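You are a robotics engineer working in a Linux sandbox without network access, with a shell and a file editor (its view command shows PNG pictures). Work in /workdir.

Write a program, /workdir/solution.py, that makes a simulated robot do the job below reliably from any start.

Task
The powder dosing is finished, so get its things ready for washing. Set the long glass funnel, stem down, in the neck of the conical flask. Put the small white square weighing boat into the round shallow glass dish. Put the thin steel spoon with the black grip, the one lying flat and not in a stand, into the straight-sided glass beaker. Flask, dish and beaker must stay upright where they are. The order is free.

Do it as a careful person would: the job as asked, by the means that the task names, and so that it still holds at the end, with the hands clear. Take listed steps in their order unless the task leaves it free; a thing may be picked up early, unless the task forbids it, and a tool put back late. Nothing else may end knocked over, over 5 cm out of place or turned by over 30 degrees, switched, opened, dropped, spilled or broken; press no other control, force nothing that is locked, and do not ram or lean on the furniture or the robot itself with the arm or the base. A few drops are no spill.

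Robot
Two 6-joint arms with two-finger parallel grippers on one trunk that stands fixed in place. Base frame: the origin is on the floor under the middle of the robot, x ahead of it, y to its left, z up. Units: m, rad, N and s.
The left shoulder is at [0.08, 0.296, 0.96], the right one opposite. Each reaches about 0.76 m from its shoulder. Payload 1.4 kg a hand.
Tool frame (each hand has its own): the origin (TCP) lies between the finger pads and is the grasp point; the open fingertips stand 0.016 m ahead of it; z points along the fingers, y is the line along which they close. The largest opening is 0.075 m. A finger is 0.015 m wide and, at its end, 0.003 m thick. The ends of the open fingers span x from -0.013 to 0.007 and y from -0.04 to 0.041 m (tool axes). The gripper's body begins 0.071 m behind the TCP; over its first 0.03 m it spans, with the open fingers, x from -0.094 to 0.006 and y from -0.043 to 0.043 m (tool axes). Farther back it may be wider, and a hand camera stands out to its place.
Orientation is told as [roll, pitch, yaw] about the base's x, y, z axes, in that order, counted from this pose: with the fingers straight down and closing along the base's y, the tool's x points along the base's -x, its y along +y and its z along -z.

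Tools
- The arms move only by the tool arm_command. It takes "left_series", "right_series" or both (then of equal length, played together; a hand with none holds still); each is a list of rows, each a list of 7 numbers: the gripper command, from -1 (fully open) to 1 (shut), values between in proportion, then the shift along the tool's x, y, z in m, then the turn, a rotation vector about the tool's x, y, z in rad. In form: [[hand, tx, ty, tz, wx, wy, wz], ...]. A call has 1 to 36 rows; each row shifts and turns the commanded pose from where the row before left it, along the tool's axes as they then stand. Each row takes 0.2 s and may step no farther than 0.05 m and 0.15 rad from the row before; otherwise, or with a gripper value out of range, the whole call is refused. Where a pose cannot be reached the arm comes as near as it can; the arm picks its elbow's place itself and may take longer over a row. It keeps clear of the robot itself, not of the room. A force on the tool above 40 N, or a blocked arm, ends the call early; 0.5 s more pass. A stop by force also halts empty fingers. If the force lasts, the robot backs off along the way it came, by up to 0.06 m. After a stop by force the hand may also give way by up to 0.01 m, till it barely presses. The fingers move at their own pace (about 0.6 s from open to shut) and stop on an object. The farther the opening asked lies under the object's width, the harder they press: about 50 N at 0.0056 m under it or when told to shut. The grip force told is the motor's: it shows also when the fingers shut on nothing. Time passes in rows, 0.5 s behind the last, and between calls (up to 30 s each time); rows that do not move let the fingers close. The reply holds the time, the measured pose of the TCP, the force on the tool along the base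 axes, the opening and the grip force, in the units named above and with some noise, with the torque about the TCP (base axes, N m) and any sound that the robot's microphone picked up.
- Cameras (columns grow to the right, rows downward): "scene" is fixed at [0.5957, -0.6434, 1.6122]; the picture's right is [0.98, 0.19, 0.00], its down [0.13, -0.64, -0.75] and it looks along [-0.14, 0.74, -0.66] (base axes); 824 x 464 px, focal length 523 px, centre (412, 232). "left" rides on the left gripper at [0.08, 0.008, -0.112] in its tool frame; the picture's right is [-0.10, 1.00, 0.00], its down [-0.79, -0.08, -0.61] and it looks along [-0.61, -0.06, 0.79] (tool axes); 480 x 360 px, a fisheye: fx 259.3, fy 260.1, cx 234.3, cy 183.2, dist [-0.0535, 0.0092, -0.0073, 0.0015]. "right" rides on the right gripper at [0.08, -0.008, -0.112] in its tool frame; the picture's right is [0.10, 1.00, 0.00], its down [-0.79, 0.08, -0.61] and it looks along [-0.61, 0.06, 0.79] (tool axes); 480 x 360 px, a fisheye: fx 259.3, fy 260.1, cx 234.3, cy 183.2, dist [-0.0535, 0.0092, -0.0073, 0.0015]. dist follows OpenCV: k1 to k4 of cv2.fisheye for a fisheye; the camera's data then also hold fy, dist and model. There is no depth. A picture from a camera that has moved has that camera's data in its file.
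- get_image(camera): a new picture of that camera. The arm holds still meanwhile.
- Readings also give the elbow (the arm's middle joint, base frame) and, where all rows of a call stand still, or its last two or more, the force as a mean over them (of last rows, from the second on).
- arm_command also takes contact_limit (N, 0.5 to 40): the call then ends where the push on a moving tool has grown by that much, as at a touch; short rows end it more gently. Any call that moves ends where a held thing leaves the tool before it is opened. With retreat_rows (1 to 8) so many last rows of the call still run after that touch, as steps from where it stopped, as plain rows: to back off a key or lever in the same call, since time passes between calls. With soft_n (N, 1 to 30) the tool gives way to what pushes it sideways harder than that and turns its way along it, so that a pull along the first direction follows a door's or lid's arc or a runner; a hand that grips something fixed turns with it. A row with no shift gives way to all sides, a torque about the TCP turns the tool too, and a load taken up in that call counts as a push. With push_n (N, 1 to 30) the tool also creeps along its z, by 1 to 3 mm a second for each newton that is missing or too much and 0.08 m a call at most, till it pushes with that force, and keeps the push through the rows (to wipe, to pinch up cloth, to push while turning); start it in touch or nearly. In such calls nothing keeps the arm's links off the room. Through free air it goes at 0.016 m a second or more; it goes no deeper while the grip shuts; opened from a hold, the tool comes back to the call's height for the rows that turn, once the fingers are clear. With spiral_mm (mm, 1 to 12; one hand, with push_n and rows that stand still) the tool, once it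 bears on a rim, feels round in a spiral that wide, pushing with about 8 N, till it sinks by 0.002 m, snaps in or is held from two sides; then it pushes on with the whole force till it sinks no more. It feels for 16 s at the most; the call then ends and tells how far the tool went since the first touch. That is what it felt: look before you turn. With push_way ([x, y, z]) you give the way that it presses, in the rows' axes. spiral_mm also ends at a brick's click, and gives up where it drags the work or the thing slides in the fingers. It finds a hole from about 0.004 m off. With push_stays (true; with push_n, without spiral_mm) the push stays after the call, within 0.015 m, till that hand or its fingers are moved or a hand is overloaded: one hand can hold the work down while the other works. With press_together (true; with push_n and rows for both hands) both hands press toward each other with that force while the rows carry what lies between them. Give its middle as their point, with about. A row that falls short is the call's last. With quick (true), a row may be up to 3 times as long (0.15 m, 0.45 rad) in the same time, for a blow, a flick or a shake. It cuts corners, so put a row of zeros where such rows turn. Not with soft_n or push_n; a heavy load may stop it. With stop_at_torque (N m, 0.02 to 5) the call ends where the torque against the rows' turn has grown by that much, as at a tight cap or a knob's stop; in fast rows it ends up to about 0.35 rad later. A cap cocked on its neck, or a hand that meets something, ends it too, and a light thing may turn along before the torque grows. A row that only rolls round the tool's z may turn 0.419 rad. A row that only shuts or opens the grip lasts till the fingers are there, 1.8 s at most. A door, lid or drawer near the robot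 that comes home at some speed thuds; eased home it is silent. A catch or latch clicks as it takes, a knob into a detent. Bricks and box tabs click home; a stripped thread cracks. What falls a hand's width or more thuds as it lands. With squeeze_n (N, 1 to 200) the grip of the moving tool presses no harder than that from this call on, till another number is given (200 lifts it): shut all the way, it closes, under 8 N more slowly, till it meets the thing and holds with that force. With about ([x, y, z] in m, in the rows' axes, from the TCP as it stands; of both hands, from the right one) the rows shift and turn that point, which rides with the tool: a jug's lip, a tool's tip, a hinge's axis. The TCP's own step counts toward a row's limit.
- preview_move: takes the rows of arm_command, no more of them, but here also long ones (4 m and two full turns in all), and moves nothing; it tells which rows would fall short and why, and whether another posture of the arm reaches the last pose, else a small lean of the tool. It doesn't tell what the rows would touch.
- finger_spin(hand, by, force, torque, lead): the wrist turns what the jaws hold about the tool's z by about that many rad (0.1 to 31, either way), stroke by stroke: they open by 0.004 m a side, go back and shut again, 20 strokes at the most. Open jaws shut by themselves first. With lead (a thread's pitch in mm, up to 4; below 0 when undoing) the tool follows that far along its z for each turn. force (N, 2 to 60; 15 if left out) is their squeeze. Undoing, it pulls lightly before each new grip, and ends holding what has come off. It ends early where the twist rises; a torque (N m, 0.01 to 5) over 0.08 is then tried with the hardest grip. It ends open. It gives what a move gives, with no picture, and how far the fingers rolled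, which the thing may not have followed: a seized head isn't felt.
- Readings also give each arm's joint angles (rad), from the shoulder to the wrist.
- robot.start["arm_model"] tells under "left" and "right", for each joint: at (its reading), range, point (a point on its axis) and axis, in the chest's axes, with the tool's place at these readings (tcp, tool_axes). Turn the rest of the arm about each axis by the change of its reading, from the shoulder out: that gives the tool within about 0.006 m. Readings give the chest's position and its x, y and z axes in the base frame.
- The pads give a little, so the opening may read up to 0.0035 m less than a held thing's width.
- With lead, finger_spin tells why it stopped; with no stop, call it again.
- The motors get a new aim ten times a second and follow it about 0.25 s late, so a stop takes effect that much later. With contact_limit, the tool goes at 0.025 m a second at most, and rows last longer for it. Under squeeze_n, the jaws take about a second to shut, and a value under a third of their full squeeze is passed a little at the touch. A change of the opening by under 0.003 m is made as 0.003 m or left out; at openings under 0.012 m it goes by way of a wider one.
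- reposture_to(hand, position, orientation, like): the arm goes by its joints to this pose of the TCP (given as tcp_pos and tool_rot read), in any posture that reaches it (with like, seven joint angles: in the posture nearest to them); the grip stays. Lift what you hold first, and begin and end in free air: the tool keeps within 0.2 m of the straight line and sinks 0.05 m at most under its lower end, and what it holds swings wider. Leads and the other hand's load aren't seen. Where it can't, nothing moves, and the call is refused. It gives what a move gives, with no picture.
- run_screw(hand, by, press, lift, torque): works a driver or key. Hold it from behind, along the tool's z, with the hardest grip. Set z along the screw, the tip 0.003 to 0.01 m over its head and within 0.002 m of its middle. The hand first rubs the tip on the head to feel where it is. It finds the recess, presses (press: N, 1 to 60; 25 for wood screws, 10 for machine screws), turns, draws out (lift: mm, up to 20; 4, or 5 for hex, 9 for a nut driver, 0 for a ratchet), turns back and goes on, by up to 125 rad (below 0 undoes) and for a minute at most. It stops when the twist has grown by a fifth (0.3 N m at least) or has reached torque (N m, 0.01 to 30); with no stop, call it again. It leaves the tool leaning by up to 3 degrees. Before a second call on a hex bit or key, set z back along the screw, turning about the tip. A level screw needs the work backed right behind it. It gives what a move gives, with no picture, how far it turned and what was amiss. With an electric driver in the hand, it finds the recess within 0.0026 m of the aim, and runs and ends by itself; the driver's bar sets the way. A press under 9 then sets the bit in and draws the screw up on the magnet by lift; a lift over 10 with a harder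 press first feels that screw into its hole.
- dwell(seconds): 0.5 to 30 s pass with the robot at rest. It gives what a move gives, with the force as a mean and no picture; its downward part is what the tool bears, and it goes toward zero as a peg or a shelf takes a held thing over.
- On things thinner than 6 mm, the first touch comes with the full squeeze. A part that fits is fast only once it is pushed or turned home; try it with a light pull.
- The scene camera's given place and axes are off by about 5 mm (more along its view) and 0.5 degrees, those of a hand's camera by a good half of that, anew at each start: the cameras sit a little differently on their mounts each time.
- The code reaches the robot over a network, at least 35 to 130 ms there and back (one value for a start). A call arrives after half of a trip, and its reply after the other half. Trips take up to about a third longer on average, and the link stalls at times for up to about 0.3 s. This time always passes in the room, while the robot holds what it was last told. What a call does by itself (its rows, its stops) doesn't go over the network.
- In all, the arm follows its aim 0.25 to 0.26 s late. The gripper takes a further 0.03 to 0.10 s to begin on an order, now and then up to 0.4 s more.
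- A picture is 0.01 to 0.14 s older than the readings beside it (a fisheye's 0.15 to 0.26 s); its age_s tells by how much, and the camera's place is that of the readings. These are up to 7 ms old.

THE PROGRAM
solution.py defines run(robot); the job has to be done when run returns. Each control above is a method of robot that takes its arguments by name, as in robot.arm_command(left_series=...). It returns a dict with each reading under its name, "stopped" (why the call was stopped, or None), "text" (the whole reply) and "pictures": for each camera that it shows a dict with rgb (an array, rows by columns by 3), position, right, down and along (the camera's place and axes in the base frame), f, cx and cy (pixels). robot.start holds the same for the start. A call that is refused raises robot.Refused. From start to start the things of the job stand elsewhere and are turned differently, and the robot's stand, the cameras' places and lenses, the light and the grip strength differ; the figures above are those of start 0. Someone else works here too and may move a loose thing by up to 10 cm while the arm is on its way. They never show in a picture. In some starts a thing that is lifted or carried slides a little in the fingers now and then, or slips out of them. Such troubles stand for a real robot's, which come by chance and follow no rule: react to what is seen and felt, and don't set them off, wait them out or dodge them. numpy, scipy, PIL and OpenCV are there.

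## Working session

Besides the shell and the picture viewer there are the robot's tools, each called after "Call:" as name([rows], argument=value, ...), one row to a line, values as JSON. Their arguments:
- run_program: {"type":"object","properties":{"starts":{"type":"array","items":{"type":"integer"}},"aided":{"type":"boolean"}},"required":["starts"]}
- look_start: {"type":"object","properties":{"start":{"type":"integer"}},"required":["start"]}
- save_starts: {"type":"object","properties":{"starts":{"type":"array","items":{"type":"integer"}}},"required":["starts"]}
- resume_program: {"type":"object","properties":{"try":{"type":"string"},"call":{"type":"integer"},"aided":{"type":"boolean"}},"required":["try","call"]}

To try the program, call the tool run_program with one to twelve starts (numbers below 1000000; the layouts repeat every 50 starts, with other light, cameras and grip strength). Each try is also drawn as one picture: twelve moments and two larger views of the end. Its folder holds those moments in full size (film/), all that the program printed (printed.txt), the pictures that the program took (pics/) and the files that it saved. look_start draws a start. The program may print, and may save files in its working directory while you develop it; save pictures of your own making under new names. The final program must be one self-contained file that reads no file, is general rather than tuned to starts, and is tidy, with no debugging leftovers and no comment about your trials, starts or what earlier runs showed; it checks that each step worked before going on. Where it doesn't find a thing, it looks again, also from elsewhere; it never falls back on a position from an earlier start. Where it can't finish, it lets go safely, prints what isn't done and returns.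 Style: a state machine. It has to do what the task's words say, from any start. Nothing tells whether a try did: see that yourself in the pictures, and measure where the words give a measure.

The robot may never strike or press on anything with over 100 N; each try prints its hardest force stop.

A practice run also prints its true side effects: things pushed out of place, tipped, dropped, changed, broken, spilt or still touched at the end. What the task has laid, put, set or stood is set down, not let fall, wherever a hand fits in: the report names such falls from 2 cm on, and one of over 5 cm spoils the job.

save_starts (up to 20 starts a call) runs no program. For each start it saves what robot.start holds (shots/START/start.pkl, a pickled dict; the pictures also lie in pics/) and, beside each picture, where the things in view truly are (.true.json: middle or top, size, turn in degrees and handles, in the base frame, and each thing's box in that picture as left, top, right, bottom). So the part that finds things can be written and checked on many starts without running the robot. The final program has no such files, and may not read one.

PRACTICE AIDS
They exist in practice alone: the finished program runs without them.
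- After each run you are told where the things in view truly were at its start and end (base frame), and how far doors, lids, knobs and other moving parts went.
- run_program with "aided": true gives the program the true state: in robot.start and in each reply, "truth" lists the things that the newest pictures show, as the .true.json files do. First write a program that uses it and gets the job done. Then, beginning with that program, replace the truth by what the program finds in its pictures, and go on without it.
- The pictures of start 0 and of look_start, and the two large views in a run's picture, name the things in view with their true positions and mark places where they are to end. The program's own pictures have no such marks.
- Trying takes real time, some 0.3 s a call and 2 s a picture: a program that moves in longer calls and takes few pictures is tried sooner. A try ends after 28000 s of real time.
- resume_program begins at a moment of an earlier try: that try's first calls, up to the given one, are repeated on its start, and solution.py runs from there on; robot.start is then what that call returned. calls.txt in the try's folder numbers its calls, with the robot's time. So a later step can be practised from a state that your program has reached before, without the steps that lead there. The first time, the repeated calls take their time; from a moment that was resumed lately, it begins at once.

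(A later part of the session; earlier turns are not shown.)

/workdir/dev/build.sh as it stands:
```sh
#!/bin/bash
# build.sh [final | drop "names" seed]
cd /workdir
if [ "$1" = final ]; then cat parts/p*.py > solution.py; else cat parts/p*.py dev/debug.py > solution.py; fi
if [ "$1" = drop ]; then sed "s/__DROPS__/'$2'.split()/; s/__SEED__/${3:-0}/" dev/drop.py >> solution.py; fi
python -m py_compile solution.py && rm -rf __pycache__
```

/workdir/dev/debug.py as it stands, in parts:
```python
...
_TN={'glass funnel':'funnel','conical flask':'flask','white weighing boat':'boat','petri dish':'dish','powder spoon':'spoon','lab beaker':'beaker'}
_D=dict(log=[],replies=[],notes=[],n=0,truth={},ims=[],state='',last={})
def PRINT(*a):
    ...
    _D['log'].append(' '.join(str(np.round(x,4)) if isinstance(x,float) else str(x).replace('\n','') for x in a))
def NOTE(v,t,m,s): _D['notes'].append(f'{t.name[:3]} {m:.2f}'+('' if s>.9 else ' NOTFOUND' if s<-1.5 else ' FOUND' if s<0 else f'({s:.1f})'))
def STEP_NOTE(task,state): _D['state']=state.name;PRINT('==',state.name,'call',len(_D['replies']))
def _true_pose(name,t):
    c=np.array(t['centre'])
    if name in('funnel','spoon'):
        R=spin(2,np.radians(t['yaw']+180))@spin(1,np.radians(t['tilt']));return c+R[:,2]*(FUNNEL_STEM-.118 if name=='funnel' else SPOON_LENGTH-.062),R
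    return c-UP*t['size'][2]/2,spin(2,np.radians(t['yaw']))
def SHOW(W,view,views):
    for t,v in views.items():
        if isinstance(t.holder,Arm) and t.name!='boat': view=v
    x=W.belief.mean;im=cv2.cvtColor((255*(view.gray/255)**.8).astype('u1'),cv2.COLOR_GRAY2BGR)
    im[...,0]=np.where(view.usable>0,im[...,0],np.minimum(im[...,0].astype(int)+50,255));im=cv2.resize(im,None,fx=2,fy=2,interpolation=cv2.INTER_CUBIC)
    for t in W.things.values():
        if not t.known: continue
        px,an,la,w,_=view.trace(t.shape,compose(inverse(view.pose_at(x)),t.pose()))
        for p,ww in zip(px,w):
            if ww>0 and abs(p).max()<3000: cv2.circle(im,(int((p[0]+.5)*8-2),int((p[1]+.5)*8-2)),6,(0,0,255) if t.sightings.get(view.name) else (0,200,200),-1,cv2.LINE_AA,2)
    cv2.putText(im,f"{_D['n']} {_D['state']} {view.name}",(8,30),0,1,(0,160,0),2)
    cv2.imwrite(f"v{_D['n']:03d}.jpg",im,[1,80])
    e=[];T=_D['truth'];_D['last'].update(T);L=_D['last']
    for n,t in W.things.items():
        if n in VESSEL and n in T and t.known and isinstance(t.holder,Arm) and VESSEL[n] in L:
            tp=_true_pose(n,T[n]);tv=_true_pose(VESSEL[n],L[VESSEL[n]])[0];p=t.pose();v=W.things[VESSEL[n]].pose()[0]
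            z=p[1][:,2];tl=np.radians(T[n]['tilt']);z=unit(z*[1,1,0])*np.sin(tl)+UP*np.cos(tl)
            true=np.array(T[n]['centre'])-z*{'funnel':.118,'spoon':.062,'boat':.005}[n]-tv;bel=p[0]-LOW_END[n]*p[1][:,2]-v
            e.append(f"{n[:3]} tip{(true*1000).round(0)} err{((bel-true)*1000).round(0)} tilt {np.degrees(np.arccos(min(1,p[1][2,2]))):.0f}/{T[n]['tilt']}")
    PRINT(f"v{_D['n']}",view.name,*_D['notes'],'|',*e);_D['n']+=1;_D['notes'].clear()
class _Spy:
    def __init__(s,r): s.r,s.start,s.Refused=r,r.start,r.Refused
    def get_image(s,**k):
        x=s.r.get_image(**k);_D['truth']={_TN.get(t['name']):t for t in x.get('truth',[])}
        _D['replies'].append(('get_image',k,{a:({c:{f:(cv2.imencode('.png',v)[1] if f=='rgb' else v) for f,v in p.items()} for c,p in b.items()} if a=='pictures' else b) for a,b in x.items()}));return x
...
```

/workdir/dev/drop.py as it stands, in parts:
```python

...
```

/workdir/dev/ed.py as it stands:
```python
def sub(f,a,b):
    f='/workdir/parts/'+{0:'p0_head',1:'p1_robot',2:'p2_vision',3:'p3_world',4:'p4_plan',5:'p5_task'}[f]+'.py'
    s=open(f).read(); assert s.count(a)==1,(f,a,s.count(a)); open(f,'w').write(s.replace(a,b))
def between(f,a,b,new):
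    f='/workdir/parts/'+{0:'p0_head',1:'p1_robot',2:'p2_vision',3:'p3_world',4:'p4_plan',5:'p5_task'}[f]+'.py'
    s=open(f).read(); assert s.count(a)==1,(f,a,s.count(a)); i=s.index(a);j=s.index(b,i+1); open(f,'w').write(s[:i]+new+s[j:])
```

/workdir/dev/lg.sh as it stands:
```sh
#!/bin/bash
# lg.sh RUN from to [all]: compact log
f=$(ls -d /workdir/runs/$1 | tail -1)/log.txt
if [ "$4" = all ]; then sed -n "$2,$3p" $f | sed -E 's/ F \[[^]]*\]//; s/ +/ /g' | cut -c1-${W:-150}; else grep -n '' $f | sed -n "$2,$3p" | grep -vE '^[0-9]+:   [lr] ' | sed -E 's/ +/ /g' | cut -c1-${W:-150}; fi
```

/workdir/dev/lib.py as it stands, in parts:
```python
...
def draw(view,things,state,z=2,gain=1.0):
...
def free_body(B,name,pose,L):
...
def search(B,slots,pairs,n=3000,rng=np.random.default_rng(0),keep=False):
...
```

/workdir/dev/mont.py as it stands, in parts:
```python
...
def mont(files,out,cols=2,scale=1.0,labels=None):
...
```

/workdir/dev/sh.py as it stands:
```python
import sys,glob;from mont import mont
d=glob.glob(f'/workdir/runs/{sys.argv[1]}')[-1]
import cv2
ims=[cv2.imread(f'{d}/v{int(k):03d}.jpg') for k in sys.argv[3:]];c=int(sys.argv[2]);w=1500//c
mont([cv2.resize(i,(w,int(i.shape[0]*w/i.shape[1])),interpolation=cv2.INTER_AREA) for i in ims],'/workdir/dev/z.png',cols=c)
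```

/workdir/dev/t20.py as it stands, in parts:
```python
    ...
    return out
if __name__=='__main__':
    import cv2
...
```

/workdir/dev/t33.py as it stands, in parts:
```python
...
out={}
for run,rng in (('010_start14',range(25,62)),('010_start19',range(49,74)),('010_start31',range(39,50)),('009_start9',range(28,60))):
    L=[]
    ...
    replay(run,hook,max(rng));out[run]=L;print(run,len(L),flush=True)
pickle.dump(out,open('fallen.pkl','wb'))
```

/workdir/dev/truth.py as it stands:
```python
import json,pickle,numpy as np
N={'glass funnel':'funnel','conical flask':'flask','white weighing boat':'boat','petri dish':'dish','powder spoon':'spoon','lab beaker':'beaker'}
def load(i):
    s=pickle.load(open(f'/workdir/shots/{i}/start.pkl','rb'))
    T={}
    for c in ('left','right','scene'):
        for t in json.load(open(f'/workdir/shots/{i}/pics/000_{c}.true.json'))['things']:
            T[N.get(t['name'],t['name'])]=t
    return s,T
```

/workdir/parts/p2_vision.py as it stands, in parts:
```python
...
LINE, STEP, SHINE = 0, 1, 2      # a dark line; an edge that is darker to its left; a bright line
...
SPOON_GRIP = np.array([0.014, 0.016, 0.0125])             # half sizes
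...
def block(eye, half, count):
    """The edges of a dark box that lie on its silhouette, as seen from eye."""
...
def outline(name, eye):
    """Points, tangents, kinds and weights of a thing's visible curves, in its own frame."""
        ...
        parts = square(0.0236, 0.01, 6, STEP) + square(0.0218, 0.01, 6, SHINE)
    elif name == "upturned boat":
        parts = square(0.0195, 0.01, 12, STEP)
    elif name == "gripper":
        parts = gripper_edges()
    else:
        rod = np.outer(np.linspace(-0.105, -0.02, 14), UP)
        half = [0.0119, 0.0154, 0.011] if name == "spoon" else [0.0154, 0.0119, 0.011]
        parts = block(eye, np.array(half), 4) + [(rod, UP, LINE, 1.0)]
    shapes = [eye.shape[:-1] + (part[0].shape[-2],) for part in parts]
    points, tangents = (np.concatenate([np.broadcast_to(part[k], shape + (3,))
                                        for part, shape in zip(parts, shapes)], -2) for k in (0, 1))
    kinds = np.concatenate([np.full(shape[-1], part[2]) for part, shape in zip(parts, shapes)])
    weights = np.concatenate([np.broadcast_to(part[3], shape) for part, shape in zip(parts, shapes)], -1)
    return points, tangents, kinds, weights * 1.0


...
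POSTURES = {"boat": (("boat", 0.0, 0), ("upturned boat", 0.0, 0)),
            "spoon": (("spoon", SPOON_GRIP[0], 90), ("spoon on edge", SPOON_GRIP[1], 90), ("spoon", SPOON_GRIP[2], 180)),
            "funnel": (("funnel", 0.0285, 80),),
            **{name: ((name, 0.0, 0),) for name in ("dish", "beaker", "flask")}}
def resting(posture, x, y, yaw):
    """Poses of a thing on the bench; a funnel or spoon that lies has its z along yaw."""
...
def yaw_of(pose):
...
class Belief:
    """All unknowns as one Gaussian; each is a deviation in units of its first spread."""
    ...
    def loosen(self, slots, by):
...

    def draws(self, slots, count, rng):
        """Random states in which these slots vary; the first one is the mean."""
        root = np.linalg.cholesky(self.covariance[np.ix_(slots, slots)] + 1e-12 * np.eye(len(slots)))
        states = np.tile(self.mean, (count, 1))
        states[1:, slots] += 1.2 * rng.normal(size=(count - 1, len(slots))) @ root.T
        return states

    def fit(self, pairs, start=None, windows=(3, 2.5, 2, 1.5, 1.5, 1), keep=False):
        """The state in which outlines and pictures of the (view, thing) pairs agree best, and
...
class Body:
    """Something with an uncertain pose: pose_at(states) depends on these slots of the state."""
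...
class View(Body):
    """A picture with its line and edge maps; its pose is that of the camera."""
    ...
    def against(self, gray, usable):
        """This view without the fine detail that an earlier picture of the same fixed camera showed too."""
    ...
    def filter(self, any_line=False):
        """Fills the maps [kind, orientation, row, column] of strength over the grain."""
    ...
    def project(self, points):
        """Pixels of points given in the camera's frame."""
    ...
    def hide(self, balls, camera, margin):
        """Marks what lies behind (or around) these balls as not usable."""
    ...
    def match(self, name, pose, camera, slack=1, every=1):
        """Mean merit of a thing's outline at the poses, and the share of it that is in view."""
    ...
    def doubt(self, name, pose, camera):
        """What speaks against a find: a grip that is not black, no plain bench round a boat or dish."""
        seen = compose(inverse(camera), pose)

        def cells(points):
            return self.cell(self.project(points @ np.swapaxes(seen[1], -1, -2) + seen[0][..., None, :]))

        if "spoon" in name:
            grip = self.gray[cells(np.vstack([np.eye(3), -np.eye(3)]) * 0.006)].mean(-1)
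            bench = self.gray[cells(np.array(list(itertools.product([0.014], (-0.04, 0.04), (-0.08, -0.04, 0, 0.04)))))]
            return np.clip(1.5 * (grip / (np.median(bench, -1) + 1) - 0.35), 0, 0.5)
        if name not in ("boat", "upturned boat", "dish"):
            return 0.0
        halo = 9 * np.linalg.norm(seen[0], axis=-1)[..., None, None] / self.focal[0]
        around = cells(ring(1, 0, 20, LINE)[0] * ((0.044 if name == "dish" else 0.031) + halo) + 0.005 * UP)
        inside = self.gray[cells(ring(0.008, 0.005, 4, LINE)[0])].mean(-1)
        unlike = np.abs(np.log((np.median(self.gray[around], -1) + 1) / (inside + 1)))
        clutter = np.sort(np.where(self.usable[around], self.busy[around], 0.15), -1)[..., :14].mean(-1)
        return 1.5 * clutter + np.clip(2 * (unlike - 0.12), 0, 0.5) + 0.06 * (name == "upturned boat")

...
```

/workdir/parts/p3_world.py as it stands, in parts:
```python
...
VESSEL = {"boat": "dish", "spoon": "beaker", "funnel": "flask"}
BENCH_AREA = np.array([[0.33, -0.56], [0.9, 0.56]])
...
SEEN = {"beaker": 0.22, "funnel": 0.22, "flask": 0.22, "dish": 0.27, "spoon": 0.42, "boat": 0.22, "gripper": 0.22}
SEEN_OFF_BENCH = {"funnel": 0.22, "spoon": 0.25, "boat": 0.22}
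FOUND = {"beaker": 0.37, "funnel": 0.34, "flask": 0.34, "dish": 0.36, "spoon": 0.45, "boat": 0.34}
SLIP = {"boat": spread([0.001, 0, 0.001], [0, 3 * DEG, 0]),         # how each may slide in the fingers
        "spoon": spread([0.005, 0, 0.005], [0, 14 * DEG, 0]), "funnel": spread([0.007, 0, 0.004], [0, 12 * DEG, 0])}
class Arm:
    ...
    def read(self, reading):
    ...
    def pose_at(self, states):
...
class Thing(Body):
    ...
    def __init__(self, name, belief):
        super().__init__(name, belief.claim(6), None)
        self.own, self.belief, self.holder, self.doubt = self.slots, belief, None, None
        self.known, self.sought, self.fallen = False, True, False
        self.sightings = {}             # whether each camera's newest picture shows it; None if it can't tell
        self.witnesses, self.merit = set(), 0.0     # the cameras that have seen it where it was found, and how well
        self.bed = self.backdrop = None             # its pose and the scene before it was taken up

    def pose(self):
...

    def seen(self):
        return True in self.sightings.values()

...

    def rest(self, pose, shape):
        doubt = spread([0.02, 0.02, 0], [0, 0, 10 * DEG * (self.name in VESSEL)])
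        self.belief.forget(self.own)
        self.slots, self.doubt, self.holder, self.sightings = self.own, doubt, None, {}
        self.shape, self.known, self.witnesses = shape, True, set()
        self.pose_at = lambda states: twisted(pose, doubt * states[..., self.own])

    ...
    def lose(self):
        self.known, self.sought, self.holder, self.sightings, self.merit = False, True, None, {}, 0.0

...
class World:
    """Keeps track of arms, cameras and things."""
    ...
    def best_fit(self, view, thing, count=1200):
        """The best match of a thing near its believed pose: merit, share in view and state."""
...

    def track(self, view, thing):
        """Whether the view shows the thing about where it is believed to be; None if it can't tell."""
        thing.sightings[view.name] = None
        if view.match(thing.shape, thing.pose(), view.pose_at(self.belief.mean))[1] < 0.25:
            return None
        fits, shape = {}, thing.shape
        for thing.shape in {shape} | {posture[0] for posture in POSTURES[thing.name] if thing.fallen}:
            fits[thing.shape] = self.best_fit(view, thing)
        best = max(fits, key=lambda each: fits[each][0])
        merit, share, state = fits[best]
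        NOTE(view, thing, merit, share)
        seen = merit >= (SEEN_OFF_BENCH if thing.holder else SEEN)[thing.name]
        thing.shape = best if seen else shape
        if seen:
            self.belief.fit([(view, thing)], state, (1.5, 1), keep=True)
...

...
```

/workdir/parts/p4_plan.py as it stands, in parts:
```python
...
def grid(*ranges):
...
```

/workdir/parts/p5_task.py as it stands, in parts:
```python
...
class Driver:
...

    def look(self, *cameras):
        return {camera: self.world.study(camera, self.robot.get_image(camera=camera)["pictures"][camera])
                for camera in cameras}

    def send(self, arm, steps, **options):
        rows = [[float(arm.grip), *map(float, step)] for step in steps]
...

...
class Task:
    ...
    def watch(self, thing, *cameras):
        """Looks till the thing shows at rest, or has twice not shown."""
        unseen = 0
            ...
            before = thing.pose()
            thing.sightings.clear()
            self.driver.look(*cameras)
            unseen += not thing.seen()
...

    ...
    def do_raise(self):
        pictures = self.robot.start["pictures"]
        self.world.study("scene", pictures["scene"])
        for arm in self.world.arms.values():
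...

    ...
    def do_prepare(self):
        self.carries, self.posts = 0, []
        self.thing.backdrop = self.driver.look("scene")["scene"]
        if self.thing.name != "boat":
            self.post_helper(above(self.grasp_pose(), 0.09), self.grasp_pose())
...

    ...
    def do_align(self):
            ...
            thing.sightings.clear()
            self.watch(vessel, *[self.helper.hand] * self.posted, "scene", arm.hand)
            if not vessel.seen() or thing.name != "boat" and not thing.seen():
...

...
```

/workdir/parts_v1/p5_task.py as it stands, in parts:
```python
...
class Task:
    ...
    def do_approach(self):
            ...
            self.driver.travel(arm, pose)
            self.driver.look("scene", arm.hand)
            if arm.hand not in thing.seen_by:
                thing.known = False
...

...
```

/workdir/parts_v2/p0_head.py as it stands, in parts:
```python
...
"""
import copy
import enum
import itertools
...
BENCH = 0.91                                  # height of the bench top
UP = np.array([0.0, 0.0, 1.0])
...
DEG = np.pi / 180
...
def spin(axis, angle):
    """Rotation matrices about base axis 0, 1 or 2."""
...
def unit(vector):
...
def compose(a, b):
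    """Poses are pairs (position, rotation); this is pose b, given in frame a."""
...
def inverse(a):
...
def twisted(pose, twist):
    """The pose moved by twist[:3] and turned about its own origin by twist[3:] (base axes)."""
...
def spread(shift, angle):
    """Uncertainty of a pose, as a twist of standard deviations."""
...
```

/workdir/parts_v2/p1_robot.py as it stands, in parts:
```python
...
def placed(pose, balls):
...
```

```bash
cd /workdir/dev; cat > e_.py <<'EOF'
from ed import *
sub(2,'''        parts = block(eye, np.array(half), 4) + [(rod, UP, LINE, 1.0)]''',
'''        clear = np.linalg.norm(np.cross(rod, unit(eye[..., None, :] - rod)), axis=-1) > 0.014      # of the grip
        parts = block(eye, np.array(half), 4) + [(rod, UP, LINE, clear)]''')
EOF
python e_.py; cat > t34.py <<'EOF'
from lib import *
import sys
D=pickle.load(open('fallen.pkl','rb'))
def mk(e):
    cam=Body(e['name'],np.zeros(0,int),lambda x:twisted(e['cam'],0*x[...,:6]))
    p=dict(f=e['focal'][0],fy=e['focal'][1],cx=e['centre'][0]+.5,cy=e['centre'][1]+.5,rgb=np.repeat(e['gray'].astype('f4')[...,None],3,2))
    if e['fisheye'] is not None: p.update(model='fisheye',dist=e['fisheye'])
    v=View(p,cam);v.usable=e['usable'];return v
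if __name__=='__main__':
  ims=[]
  for e in D['010_start14']:
    if e['n'] not in (39,41,45,46,47,55): continue
    v=mk(e);res=[]
    for shape in ('spoon','spoon on edge'):
      for yaw in range(-150,-60,15):
        B=Belief();z=spin(2,yaw*DEG)@spin(1,130*DEG)
        pose=np.array([.454,-.087,.956])+.0495*z[:,2],z
        b=free_body(B,shape,pose,spread([.01,.01,.002],[6*DEG,6*DEG,10*DEG]))
        s,x=search(B,b.slots,[(v,b)],1500);p=b.pose_at(x)
        res.append((s,shape,p))
    for shape in ('spoon','spoon on edge'):
        s,_,p=max([r for r in res if r[1]==shape],key=lambda r:r[0])
        print(e['n'],shape,round(s,2),p[0].round(4),'tilt',round(np.degrees(np.arccos(p[1][2,2]))),'yaw',round(np.degrees(np.arctan2(p[1][1,2],p[1][0,2]))),'roll',round(np.degrees(np.arcsin(p[1][2,1]))))
        if e['n'] in (41,45,47):
            im=draw(v,[Body(shape,None,lambda x:p)],None,3);c=(v.project((p[0]-e['cam'][0])@e['cam'][1])*3).astype(int)
            ims.append(im[max(0,c[1]-150):max(0,c[1]-150)+300,c[0]-150:c[0]+350])
  mont(ims,'z.png',cols=2)
EOF
python t34.py
```

```text
39 spoon 0.3 [ 0.484  -0.1114  0.924 ] tilt 136 yaw -99 roll 10
39 spoon on edge 0.28 [ 0.4828 -0.1102  0.924 ] tilt 138 yaw -82 roll 0
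41 spoon 0.3 [ 0.4778 -0.125   0.9237] tilt 138 yaw -105 roll 6Traceback (most recent call last):
  File "/workdir/dev/t34.py", line 25, in <module>
    im=draw(v,[Body(shape,None,lambda x:p)],None,3);c=(v.project((p[0]-e['cam'][0])@e['cam'][1])*3).astype(int)
  File "/workdir/dev/lib.py", line 20, in draw
    px,an,la,w,_=view.trace(t.name,compose(inverse(view.pose_at(state)),t.pose_at(state)))
                                                   ~~~~~~~~~~~~^^^^^^^
  File "/workdir/dev/t34.py", line 5, in <lambda>
    cam=Body(e['name'],np.zeros(0,int),lambda x:twisted(e['cam'],0*x[...,:6]))
                                                                   ~^^^^^^^^
TypeError: 'NoneType' object is not subscriptable
```

View /workdir/dev/z.png

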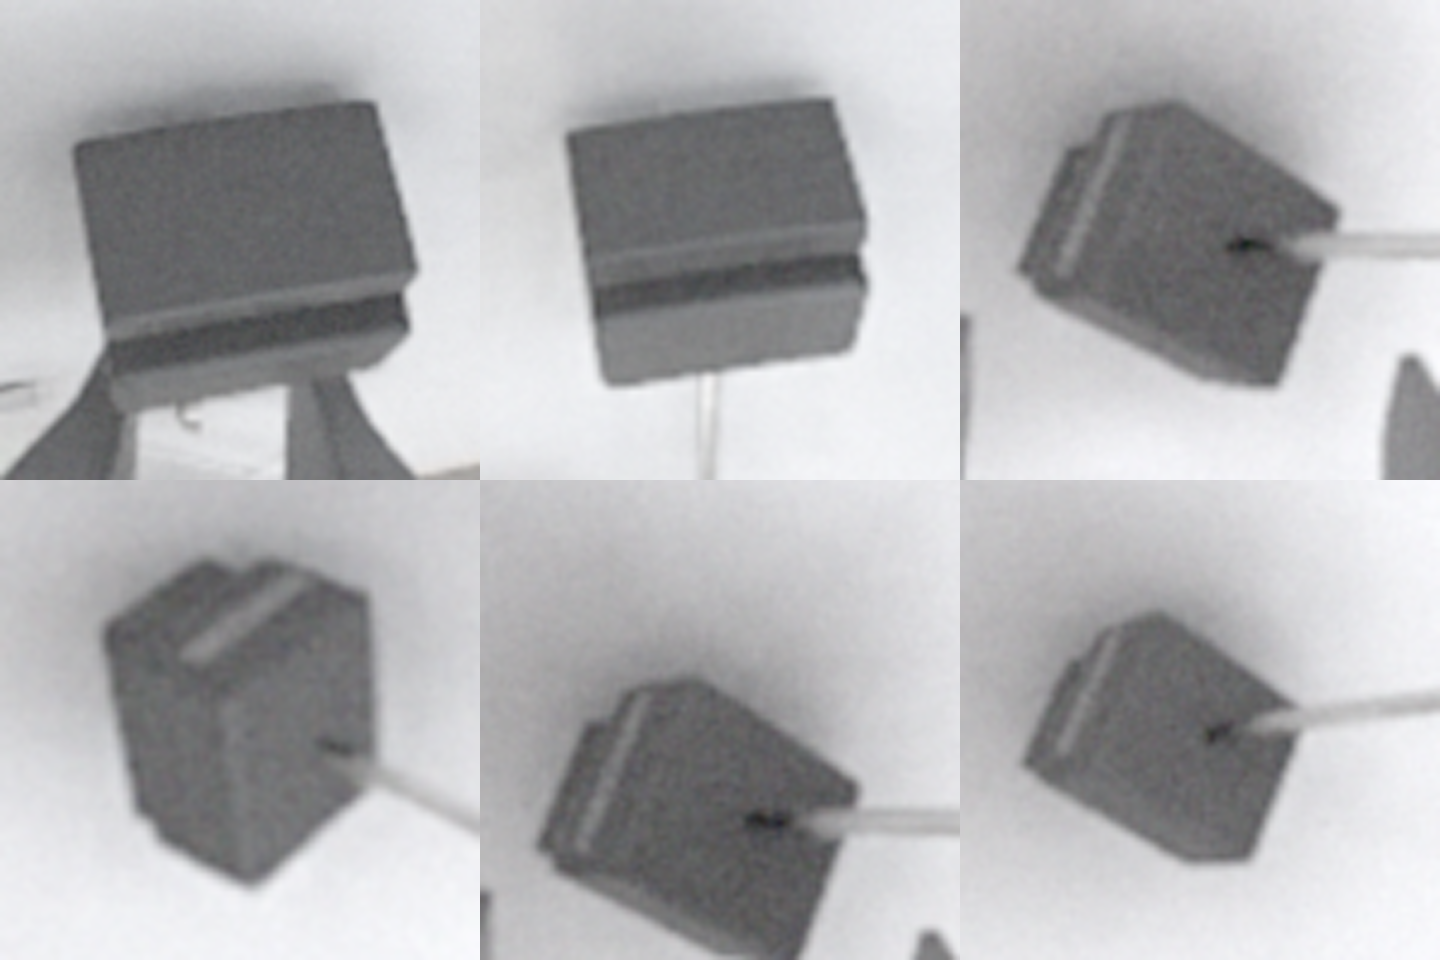

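```bash
cd /workdir/dev; python - <<'EOF'
s=open('t34.py').read()
s=s.replace("for yaw in range(-150,-60,15):","for yaw,roll in itertools.product(range(-80,-10,20),(-30,0,30)):").replace("@spin(1,130*DEG)","@spin(1,130*DEG)@spin(2,roll*DEG)").replace("lambda x:p)],None,3)","lambda x:p)],x,3)").replace("spread([.01,.01,.002],[6*DEG,6*DEG,10*DEG])","spread([.012,.012,.002],[10*DEG,10*DEG,10*DEG])")
open('t34.py','w').write(s)
EOF
python t34.py
```

```text
39 spoon 0.54 [ 0.4853 -0.107   0.9248] tilt 130 yaw -22 roll 4
39 spoon on edge 0.54 [ 0.4854 -0.1069  0.9247] tilt 130 yaw -22 roll -49
41 spoon 0.53 [ 0.4846 -0.1079  0.9251] tilt 130 yaw -22 roll 3
41 spoon on edge 0.53 [ 0.4845 -0.1082  0.9255] tilt 129 yaw -24 roll 51
45 spoon 0.5 [ 0.4829 -0.1071  0.9254] tilt 129 yaw -24 roll 2
45 spoon on edge 0.48 [ 0.481  -0.104   0.9248] tilt 131 yaw -23 roll 2
46 spoon 0.5 [ 0.4835 -0.1078  0.9256] tilt 127 yaw -30 roll 0
46 spoon on edge 0.5 [ 0.4832 -0.1044  0.9245] tilt 133 yaw -13 roll 3
47 spoon 0.48 [ 0.4835 -0.1076  0.9254] tilt 129 yaw -26 roll 2
47 spoon on edge 0.46 [ 0.4832 -0.1041  0.9241] tilt 133 yaw -13 roll 3
55 spoon 0.57 [ 0.4849 -0.1062  0.9238] tilt 129 yaw -29 roll 0
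55 spoon on edge 0.58 [ 0.4851 -0.1056  0.9235] tilt 131 yaw -18 roll -3
```

View /workdir/dev/z.png

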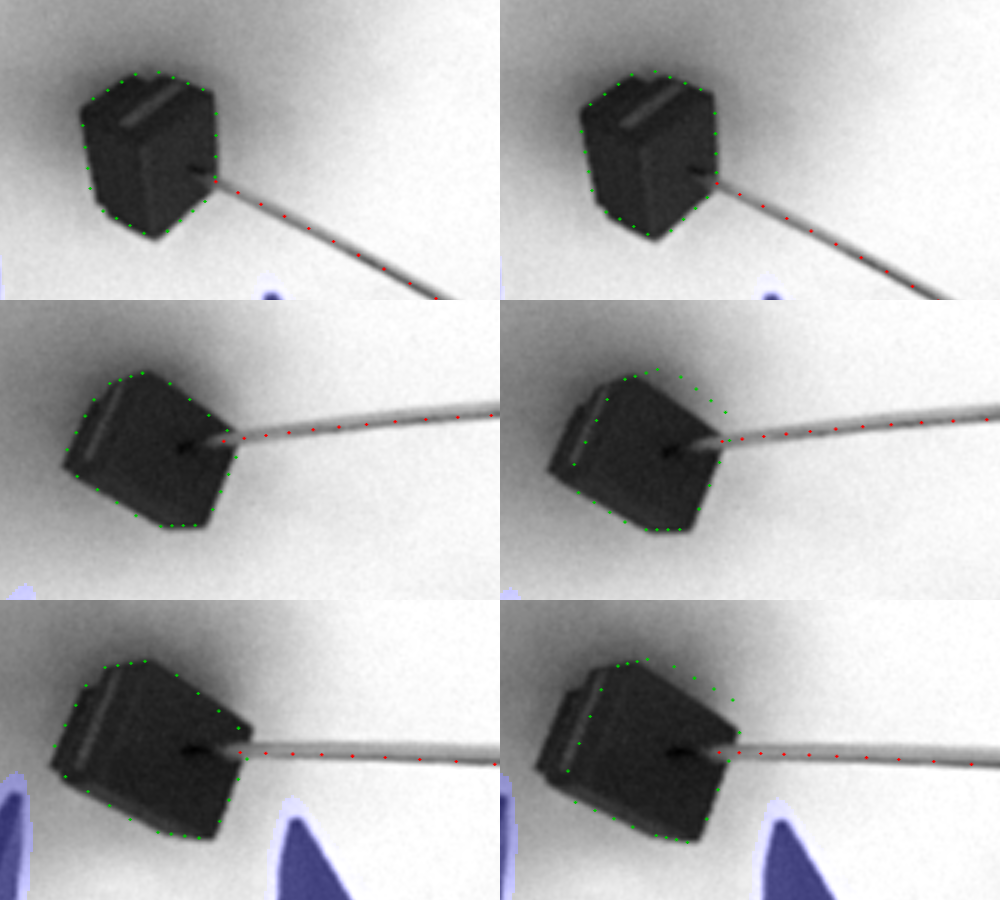

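```bash
cd /workdir/dev; n=$(grep -n 'no free path' ../runs/010_start19/log.txt | head -1 | cut -d: -f1); W=190 ./lg.sh 010_start19 $((n-22)) $((n+3)) all
```

```text
 r 21 d365.3 t 430.9 o 0.0219 0.2 z 1.1214
 r 2 d0.0 t 432.1 o 0.0748 0.0 z 1.1211
== SURVEY call 162
v82 scene bea 0.56 fun 0.50 fla 0.55 dis 0.60 spo 0.62 boa 0.52 |
v83 left bea 0.02(0.4) fun 0.29 fla 0.07 dis 0.51 spo -0.18 boa 0.35 fla 0.07 spo -0.18 fla 0.34 FOUND fla 0.34 spo 0.48 FOUND spo 0.48 |
v84 right bea 0.42(0.7) fun 0.54 fla 0.20(0.4) dis 0.46 spo 0.29 boa 0.35 spo 0.29 spo 0.54 FOUND spo 0.54 |
== CHOOSE call 165
spoon -inf None
relay (np.float64(0.017537574327180273), <<run_path>.Arm object at 0x7ffbd57d8cd0>, 'rod', (array([-0.0055, 0.0015, -0.0315]), array([[ 0.683 , -0.2588, 0.683 ], [-0.183 , -0.9659, -0.183 ],
== APPROACH call 165
 r 2 d0.0 t 442.1 o 0.0219 0.2 z 1.1182
 r 22 d388.8 t 447.1 o 0.0219 0.1 z 0.9819
v85 scene bea 0.55 fun 0.50 fla 0.17(0.5) dis 0.60 boa 0.54 |
v86 right bea 0.36(0.5) fla 0.23 spo 0.56 |
== GRASP call 169
 r 7 d36.8 t 450.4 o 0.0219 0.1 z 0.9502 miss [ 0.1 -0.5 -1.6 0. 0. -0.4]
v87 right bea 0.35(0.5) fla 0.23 spo 0.34 spo 0.34 spo 0.47 FOUND spo 0.49(0.7) |
v88 right bea 0.32(0.5) fla 0.23 spo 0.48(0.7) |
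TROUBLE the spoon is not between the fingers
== RECOVER call 172
 r 2 d0.0 t 454.5 o 0.0219 0.1 z 0.9497
 r 10 d69.6 t 457.1 o 0.0219 0.1 z 0.9971 miss [ 0.8 0.5 -4.7 -0.3 0.2 0.2]
TROUBLE no free path for the right arm
== RECOVER call 174
TROUBLE no free path for the right arm
== RECOVER call 174
```

```bash
cd /workdir/dev; python sh.py 010_start19 2 50 83 84 88; grep -n "left" ../runs/010_start19/log.txt | grep "^[0-9]*:v" | cut -c1-170 | head -30
```

```text
7:v2 left bea 0.22 fun 0.11 fla 0.02(0.6) dis 0.60 spo -0.08 fun 0.10 fla 0.06(0.7) spo -0.08 fun 0.50 FOUND fun 0.52 fla 0.34 FOUND fla 0.33 spo 0.55 FOUND spo 0.56(0.7)
10:v4 left fun 0.14(0.9) fla 0.44 dis 0.62 fun 0.11 fun 0.49 FOUND fun 0.49(0.8) spo 0.38 NOTFOUND boa 0.21 NOTFOUND |
18:v8 left bea 0.14 fun 0.11 fla 0.02(0.4) dis 0.63(0.5) spo 0.03 bea 0.13 fun 0.16(0.9) spo 0.03 bea 0.33 NOTFOUND fun 0.50 FOUND fun 0.52 spo 0.60 FOUND spo 0.60 boa 0.
26:v12 left bea 0.19 fun 0.06 fla 0.03 spo 0.03 boa 0.56(0.8) bea 0.15 fun 0.11 fla 0.06 spo 0.07 bea 0.32 NOTFOUND fun 0.47 FOUND fun 0.50 fla 0.46 FOUND fla 0.47 spo 0.
30:v14 left fla 0.08(0.4) dis 0.63 boa 0.55(0.8) spo 0.39 NOTFOUND |
38:v18 left fun 0.17(0.5) dis 0.59 spo 0.19(0.3) boa 0.55 fun 0.15(0.5) fun 0.27 NOTFOUND spo 0.55 FOUND spo 0.56 |
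48:v22 left fla 0.08(0.5) boa 0.66 |
52:v24 left fla 0.02(0.4) boa 0.64 |
55:v25 left boa 0.62 |
57:v26 left boa 0.58 |
70:v28 left bea 0.19 fun 0.15(0.5) dis 0.45 spo 0.59(0.9) bea 0.00(0.0) bea 0.18 NOTFOUND | boa tip[-5.  6. 43.] err[ 2. -1. -1.] tilt 0/1
74:v30 left bea 0.21 fun 0.30(0.4) dis 0.52 spo 0.59(0.9) bea 0.21 bea 0.23 NOTFOUND | boa tip[-2. -0. 42.] err[ 3. -1. -2.] tilt 0/2
77:v31 left bea 0.19 fun 0.34(0.4) dis 0.37(0.9) spo 0.58(0.9) bea 0.11 bea 0.15 NOTFOUND | boa tip[-3. -2. 16.] err[ 2. -0. -3.] tilt 0/1
86:v34 left bea 0.23 fun 0.14(0.5) fla -0.05(0.3) dis 0.00(0.0) spo -0.02 boa 0.60 dis 0.00(0.0) spo -0.03 dis 0.24 NOTFOUND spo 0.58 FOUND spo 0.58 |
94:v36 left bea 0.15(0.7) fun 0.27 fla 0.11 dis 0.16 spo 0.25(0.3) boa 0.18 bea 0.01(0.5) fla 0.11 dis 0.16 boa 0.18 bea 0.19 NOTFOUND fla 0.34 NOTFOUND dis 0.40 FOUND di
110:v44 left bea 0.05(0.5) fun 0.28 fla 0.06 dis 0.17 spo -0.16(0.6) boa 0.17 fla 0.06 dis 0.17 spo -0.16(0.6) boa 0.17 fla 0.33 NOTFOUND dis 0.43 FOUND dis 0.50 spo 0.26
138:v50 left bea 0.02(0.5) fun 0.00(0.0) fla 0.08 dis 0.17 spo -0.11 boa 0.21 fun 0.00(0.0) fla 0.08 dis 0.17 spo -0.11 boa 0.21 fun 0.48 FOUND fun 0.48 fla 0.31 NOTFOUND
163:v59 left bea 0.03(0.5) fun 0.26 fla 0.04 dis 0.49 spo -0.15 boa 0.36 fla 0.04 spo -0.15 fla 0.35 FOUND fla 0.35 spo 0.48 FOUND spo 0.48 |
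186:v67 left bea 0.03(0.4) fun 0.29 fla 0.06 dis 0.49 spo -0.17 boa 0.36 fla 0.05 spo -0.17 fla 0.34 FOUND fla 0.35 spo 0.48 FOUND spo 0.48 |
209:v75 left bea 0.03(0.4) fun 0.28 fla 0.08 dis 0.49 spo 0.06 boa 0.37 fla 0.08 spo 0.06 fla 0.38 FOUND fla 0.35 spo 0.48 FOUND spo 0.49 |
232:v83 left bea 0.02(0.4) fun 0.29 fla 0.07 dis 0.51 spo -0.18 boa 0.35 fla 0.07 spo -0.18 fla 0.34 FOUND fla 0.34 spo 0.48 FOUND spo 0.48 |
```

View /workdir/dev/z.png

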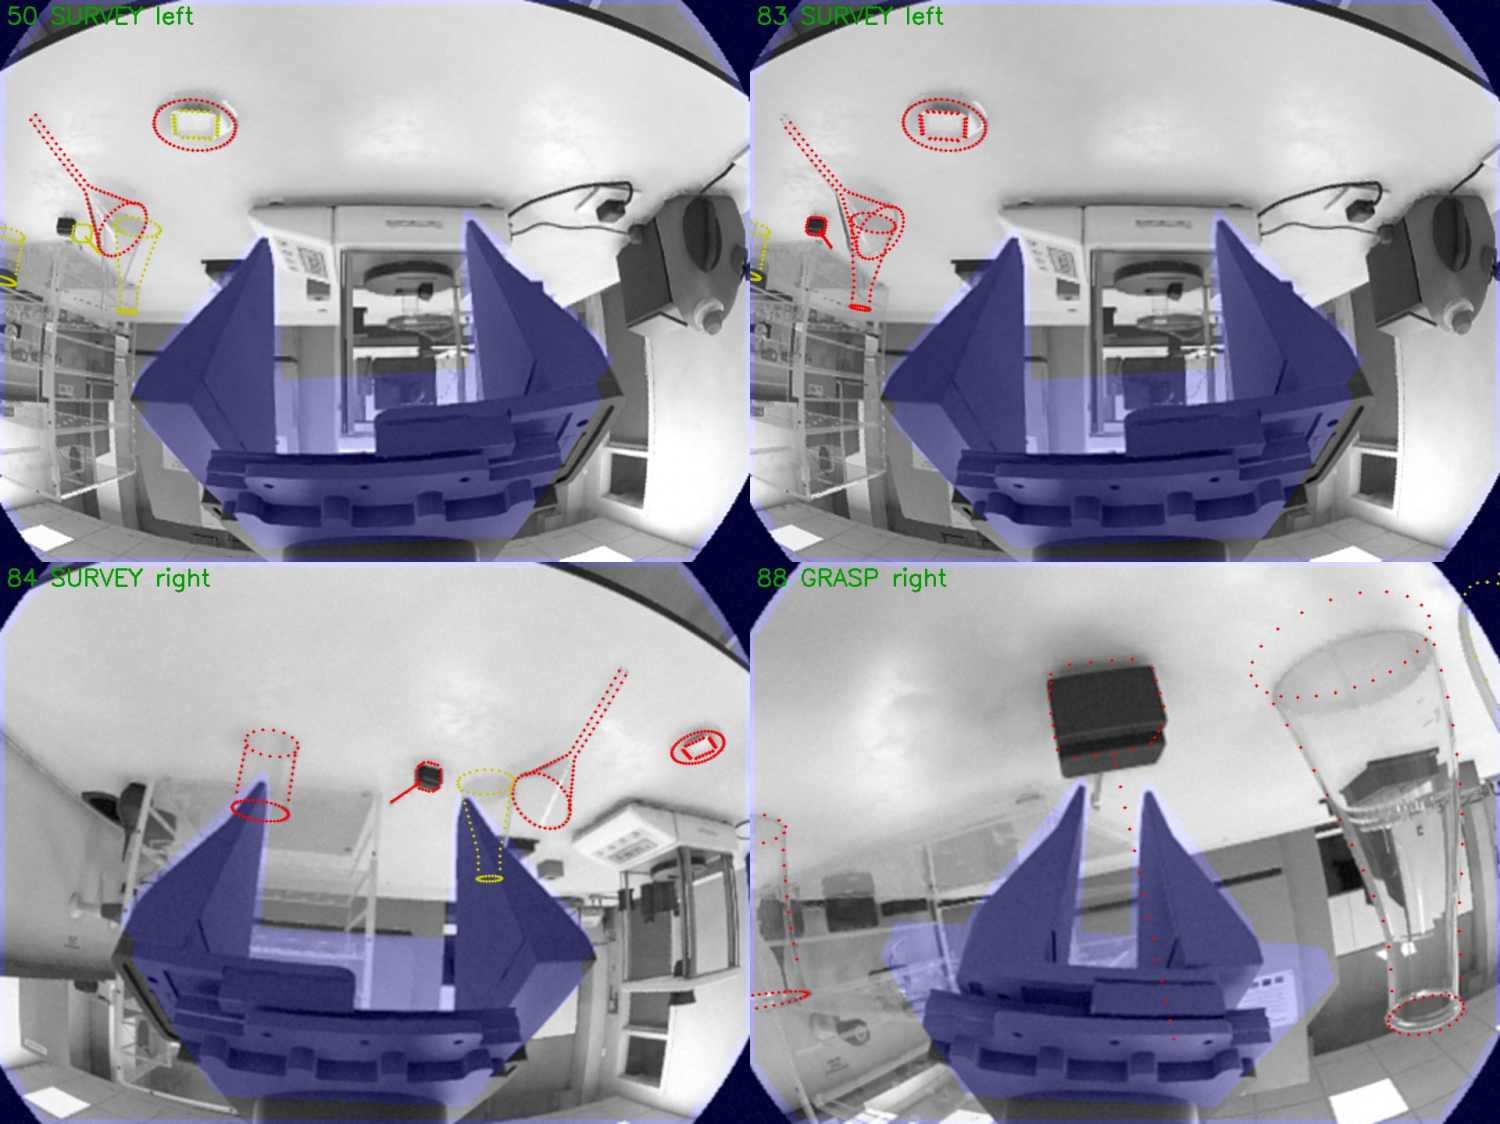

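```bash
cd /workdir/dev; cat > e_.py <<'EOF'
from ed import *
sub(0,'import copy\n','import contextlib\nimport copy\n')
sub(2,'''            "spoon": (("spoon", SPOON_GRIP[0], 90), ("spoon on edge", SPOON_GRIP[1], 90), ("spoon", SPOON_GRIP[2], 180)),''',
'''            "spoon": (("spoon", SPOON_GRIP[0], 90), ("spoon on edge", SPOON_GRIP[1], 90),
                      ("spoon", 0.0145, 130), ("spoon", SPOON_GRIP[2], 180)),''')
sub(2,'''    def draws(self''','''    @contextlib.contextmanager
    def supposing(self):
        """What is taken in meanwhile is dropped again."""
        saved = self.mean.copy(), self.covariance.copy()
        yield
        self.mean, self.covariance = saved

    def draws(self''')
sub(2,'''        if name not in ("boat", "upturned boat", "dish"):
            return 0.0''','''        if name not in ("boat", "upturned boat", "dish"):
            return 0 * pose[0][..., 0]''')
sub(3,'''        self.sightings = {}             # whether each camera's newest picture shows it; None if it can't tell
        self.witnesses, self.merit = set(), 0.0     # the cameras that have seen it where it was found, and how well
        self.bed = self.backdrop = None             # its pose and the scene before it was taken up
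''','''        self.sightings = {}                         # merit beyond what is needed, in the newest pictures that can tell
        self.witnesses, self.evidence = set(), 0.0  # the cameras that have seen it where it was found; their last vote
        self.bed = self.backdrop = None             # its pose and the scene before it was taken up
''')
between(3,'    def seen(self):','    def rest(','''    def seen(self, surplus=0.0):
        return any(merit >= surplus for merit in self.sightings.values())

    def missed(self):
        return bool(self.sightings) and not self.seen()

    def vote(self):
        if self.sightings:
            self.evidence = sum(max(merit, -0.08) for merit in self.sightings.values())
        return self.evidence

''')
sub(3,'self.holder, self.sightings, self.merit = False','self.holder, self.sightings, self.evidence = False')
sub(3,'''SLIP = {"boat"''','''CLEARLY = 0.12                                # merit beyond SEEN that leaves no doubt
SLIP = {"boat"''')
between(3,'    def track(self','def NOTE','''    def track(self, view, thing, surplus=0.0):
        """Takes in the view if it shows the thing about where it is believed to be; tells whether it did."""
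        thing.sightings.pop(view.name, None)
        if view.match(thing.shape, thing.pose(), view.pose_at(self.belief.mean))[1] < 0.25:
            return False
        fits, shape = {}, thing.shape
        for thing.shape in {shape} | {posture[0] for posture in POSTURES[thing.name] if thing.fallen}:
            fits[thing.shape] = self.best_fit(view, thing)
        best = max(sorted(fits), key=lambda each: fits[each][0])
        merit, share, state = fits[best]
        NOTE(view, thing, merit, share)
        merit -= (SEEN_OFF_BENCH if thing.holder else SEEN)[thing.name]
        thing.shape = best if merit >= surplus else shape
        if merit >= surplus:
            self.belief.fit([(view, thing)], state, (1.5, 1), keep=True)
            thing.witnesses.add(view.name)
            thing.sought &= len(thing.witnesses) < 2
        if merit >= surplus or merit < 0 and (share > 0.5 or state is None):
            thing.sightings[view.name] = merit
        return merit >= surplus

    def sweep(self, view, posture, area, yaws):
        """The best place for a thing in this posture on this part of the bench, with its merit."""
        shape, eye = posture[0], view.pose_at(self.belief.mean)
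        x, y = (grid.ravel() for grid in np.meshgrid(*(np.arange(a, b, 0.005) for a, b in area.T)))
        spots = (np.stack([x, y, BENCH + 0 * x], -1) - eye[0]) @ eye[1]
        inside = (spots[:, 2] > 0) & (np.abs(view.project(spots) - view.centre) < view.centre + 20).all(1)
        doubt = view.doubt(shape, resting(posture, x, y, yaws[0]), eye)
        x, y, doubt = (values[inside & (doubt < 0.35)] for values in (x, y, doubt))
        rough = []
        for yaw, first in itertools.product(yaws, range(0, len(x), 4000)):
            part = slice(first, first + 4000)
            poses = resting(posture, x[part], y[part], yaw)
            merit = view.match(shape, poses, eye, 2 if view.name == "scene" else 3, 2)[0] - doubt[part]
            rough += [(merit[k], *poses[0][k, :2], yaw) for k in np.argsort(-merit)[:12]]
        tried, best = [], (0.0, None)
        for _, *place in sorted(rough, reverse=True):
            if len(tried) < 10 and all((np.abs(np.subtract(place, old)) > [0.008, 0.008, 0.15]).any() for old in tried):
                tried.append(place)
                self.trial.rest(resting(posture, *place), shape)
                state, cost = self.belief.fit([(view, self.trial)], windows=(4, 3, 2.5, 2, 1.5, 1))
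                pose, camera = self.trial.pose_at(state), view.pose_at(state)
                merit, share = view.match(shape, pose, camera)
                merit = merit / max(share, 0.75) - view.doubt(shape, pose, camera) - 0.004 * cost
                if merit > best[0]:
                    best = merit, pose
        return best

    def search(self, view, thing):
        """The poses on the bench, with their outlines, at which this view may show the thing."""
        area, yaw = BENCH_AREA, 0.0
        if not thing.sought:
            area = np.clip(thing.pose()[0][:2] + [[-0.14], [0.14]], *BENCH_AREA)
            yaw = yaw_of(thing.pose())
        usable, eye = view.usable.copy(), view.pose_at(self.belief.mean)
        for other in self.things.values():
            if other is not thing and other.sightings.get(view.name, -1) >= 0:
                points = outline(other.shape, compose(inverse(other.pose()), eye)[0])[0]
                view.hide(placed(other.pose(), np.c_[points, np.full(len(points), 0.001)]), eye, 0)
        finds = []
        for posture in POSTURES[thing.name][:None if thing.fallen else 1]:
            lies = posture[2] % 180 > 0
            yaws = np.arange(0, 360, 5) if lies else np.arange(0, 90 if thing.name == "boat" else 180, 15)
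            near = (np.cos(yaws * DEG) > 0.97) | (not lies) | thing.fallen
            for some in filter(len, (yaws[near], yaws[~near]) if thing.name in VESSEL else [yaws[:1]]):
                merit, pose = self.sweep(view, posture, area, yaw + some * DEG)
                NOTE(view, thing, merit, -1 if merit > FOUND[thing.name] else -2)
                if merit > FOUND[thing.name]:
                    finds.append((pose, posture[0]))
                    break
        view.usable = usable
        return finds

    def find(self, views, thing):
        """Searches for a thing that is unknown or may have left its place; all views vote on each find."""
        def settle(body, finder, pose, shape):
            body.rest(pose, shape)
            for view in sorted(views, key=lambda view: view is not finder):
                self.track(view, body)
            return body.vote()

        self.trial.name = thing.name
        best = thing.vote() + 0.08 if thing.known else -np.inf, None
        for view in views:
            if view.name not in thing.sightings and not thing.sought or thing.sightings.get(view.name, 0) >= CLEARLY:
                continue
            for find in self.search(view, thing):
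                with self.belief.supposing():
                    votes = settle(self.trial, view, *find)
                if votes > best[0]:
                    best = votes, (view, *find)
        if best[1]:
            NOTE(best[1][0], thing, best[0], -3)
            settle(thing, *best[1])

    def study(self, pictures):
        """Takes in all that these pictures, taken together, show; returns the views."""
        views = [self.view(camera, picture) for camera, picture in pictures.items()]
        pairs = []
        for thing in sorted(self.things.values(), key=lambda thing: thing.holder is not None):
            thing.sightings = {}
            if thing.known:
                thing.loosen(spread(0.0005, 0.25 * DEG))
                pairs += [(view.against(*thing.backdrop) if view.name == "scene" and thing.holder and thing.backdrop
                           else view, thing) for view in views        # a hand's camera can't tell how its load has slid
                          if thing.holder is not self.arms.get(view.name, False)]
        SHOWN = pairs
        for surplus in (CLEARLY, 0):
            pairs = [pair for pair in pairs if not self.track(*pair, surplus)]
        for view, thing in pairs:
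            if view.name in thing.sightings and isinstance(thing.holder, Arm) and not thing.seen(CLEARLY):
                thing.loosen(SLIP[thing.name])
                self.track(view, thing)
            elif view.name in thing.sightings and view.name in self.arms and thing.seen(CLEARLY):
                self.recalibrate(view, thing)
        for thing in self.things.values():
            if thing.sought or thing.holder is None and not thing.seen(CLEARLY):
                self.find(views, thing)
            thing.vote()
        SHOW(self, views, SHOWN)
        return views

    def recalibrate(self, view, thing):
        """Takes back some trust in an arm whose camera shows a thing beside where the others clearly do."""
        slots = self.arms[view.name].slots
        with self.belief.supposing():
            self.belief.loosen(slots, 0.5)
            merit, share, _ = self.best_fit(view, thing)
        if merit > SEEN[thing.name] + CLEARLY and share > 0.5:
            NOTE(view, thing, merit, -4)
            self.belief.loosen(slots, 0.5)
            self.track(view, thing, CLEARLY)


''')
between(5,'    def look(self','    def send(','''    def look(self, *cameras):
        return self.world.study({camera: self.robot.get_image(camera=camera)["pictures"][camera] for camera in cameras})

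''')
sub(5,'''            thing.sightings.clear()
            self.driver.look(*cameras)''','''            self.driver.look(*cameras)''')
sub(5,'self.world.study("scene", pictures["scene"])','self.world.study({"scene": pictures["scene"]})')
sub(5,'''        self.thing.backdrop = self.driver.look("scene")["scene"]
''','''        scene, = self.driver.look("scene")
        self.thing.backdrop = scene.gray, scene.usable
''')
sub(5,'''                self.driver.look("scene")
            if thing.missed()''','''                self.driver.look("scene", arm.hand)
            if thing.missed()''')
sub(5,'''            thing.sightings.clear()
            self.watch(vessel''','''            self.watch(vessel''')
EOF
python e_.py; python - <<'EOF'
s=open('/workdir/dev/debug.py').read()
a=s.index('def NOTE');b=s.index('def STEP_NOTE')
s=s[:a]+'''def NOTE(v,t,m,s):
    if t is not _D['W'].trial: _D['notes'].append((v.name,t.name[:3],f'{m:.2f}'.replace('0.','.')+('' if s>.9 else 'RECAL' if s<-3.5 else 'TAKEN' if s<-2.5 else '?' if s<-1.5 else 'F' if s<0 else f'({s:.1f})'.replace('0.','.'))))
_wi=World.__init__
def _w(s,r): _D['W']=s;_wi(s,r)
World.__init__=_w
'''+s[b:]
s=s.replace('''def SHOW(W,view,views):
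    for t,v in views.items():
        if isinstance(t.holder,Arm) and t.name!='boat': view=v
''','''def SHOW(W,views,pairs):
    for view in views: _show(W,view,pairs)
    _D['notes'].clear()
def _show(W,view,pairs):
    for v,t in pairs:
        if v.name==view.name and isinstance(t.holder,Arm) and t.name!='boat': view=v
''').replace("if t.sightings.get(view.name) else","if t.sightings.get(view.name,-1)>=0 else")
s=s.replace('''PRINT(f"v{_D['n']}",view.name,*_D['notes'],'|',*e);_D['n']+=1;_D['notes'].clear()''','''N={}
    for c,n,m in _D['notes']:
        if c==view.name and m not in N.setdefault(n,[]): N[n].append(m)
    PRINT(f"v{_D['n']}",view.name,*(n+' '+','.join(m) for n,m in N.items()),'|',*e);_D['n']+=1''')
s=s.replace("_D['truth']={_TN.get(t['name']):t for t in x.get('truth',[])}","_D['truth'].update({_TN.get(t['name']):t for t in x.get('truth',[])})").replace("    _D['notes'].clear()\ndef _show","    _D['notes'].clear();_D['truth']={}\ndef _show")
open('/workdir/dev/debug.py','w').write(s)
EOF
./build.sh; ls t2[0-9].py t3*.py | xargs grep -l "study" | head; cat t21.py | head -40
```

```text
t23.py
t29.py
from t20 import *
runs=[data(n) for n in ['006_start%d'%i for i in range(6)]+['007_start%d'%i for i in (0,2,5,9,13,17)]]
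def ev(mode,LAG,k=1.,w=0):
    E=[]
    for D in runs:
        st={h:np.zeros(6) for h in SIDE}
        for h,path,q0,q1,o,f in D:
            l0,l1=path[0]-q0,path[-1]-q1
            s0=(1-w)*st[h]+w*np.clip(l0,-LAG*1.5,LAG*1.5);s=s0.copy()
            n=len(path)-1
            for i,mv in enumerate(np.diff(path,axis=0)): s=np.clip(s+k/(1+k)*mv,-np.maximum(LAG,-s),np.maximum(LAG,s)) if abs(path[-1]-path[0]).max()<2*DEG else np.clip(s+k/(1+k)*mv,-LAG,LAG)
            st[h]=s
            if len(path)>3 and abs(path[-1]-path[0]).max()>1e-4 and abs(path[-1]-path[-2]).max()<1e-6:
                pred=path[-1]-(l0+s-s0);e=links(h,q1)[3][0]-links(h,pred)[3][0];E.append([*e*1000,abs(path[-1]-path[0]).max()/DEG])
    E=np.array(E);o=[]
    for lo,hi in((0,2),(2,20),(20,400)):
        m=(E[:,3]>=lo)&(E[:,3]<hi);o.append(f"n{m.sum()} xy {np.sqrt((E[m,:2]**2).sum(1).mean()):.1f} z {np.sqrt((E[m,2]**2).mean()):.1f} zmin {np.percentile(E[m,2],2):.0f}")
    print(mode,k,w,' | '.join(o))
L=np.array([0.17, 0.55, 0.4, 0.4, 0.25, 0.25])*DEG
ev('none',L*0)
for k in (.5,1,2):
  for w in (0,.5,1): ev('L',L,k,w)
for s in (.7,1.3): ev(f'L*{s}',L*s,1,.5)
```

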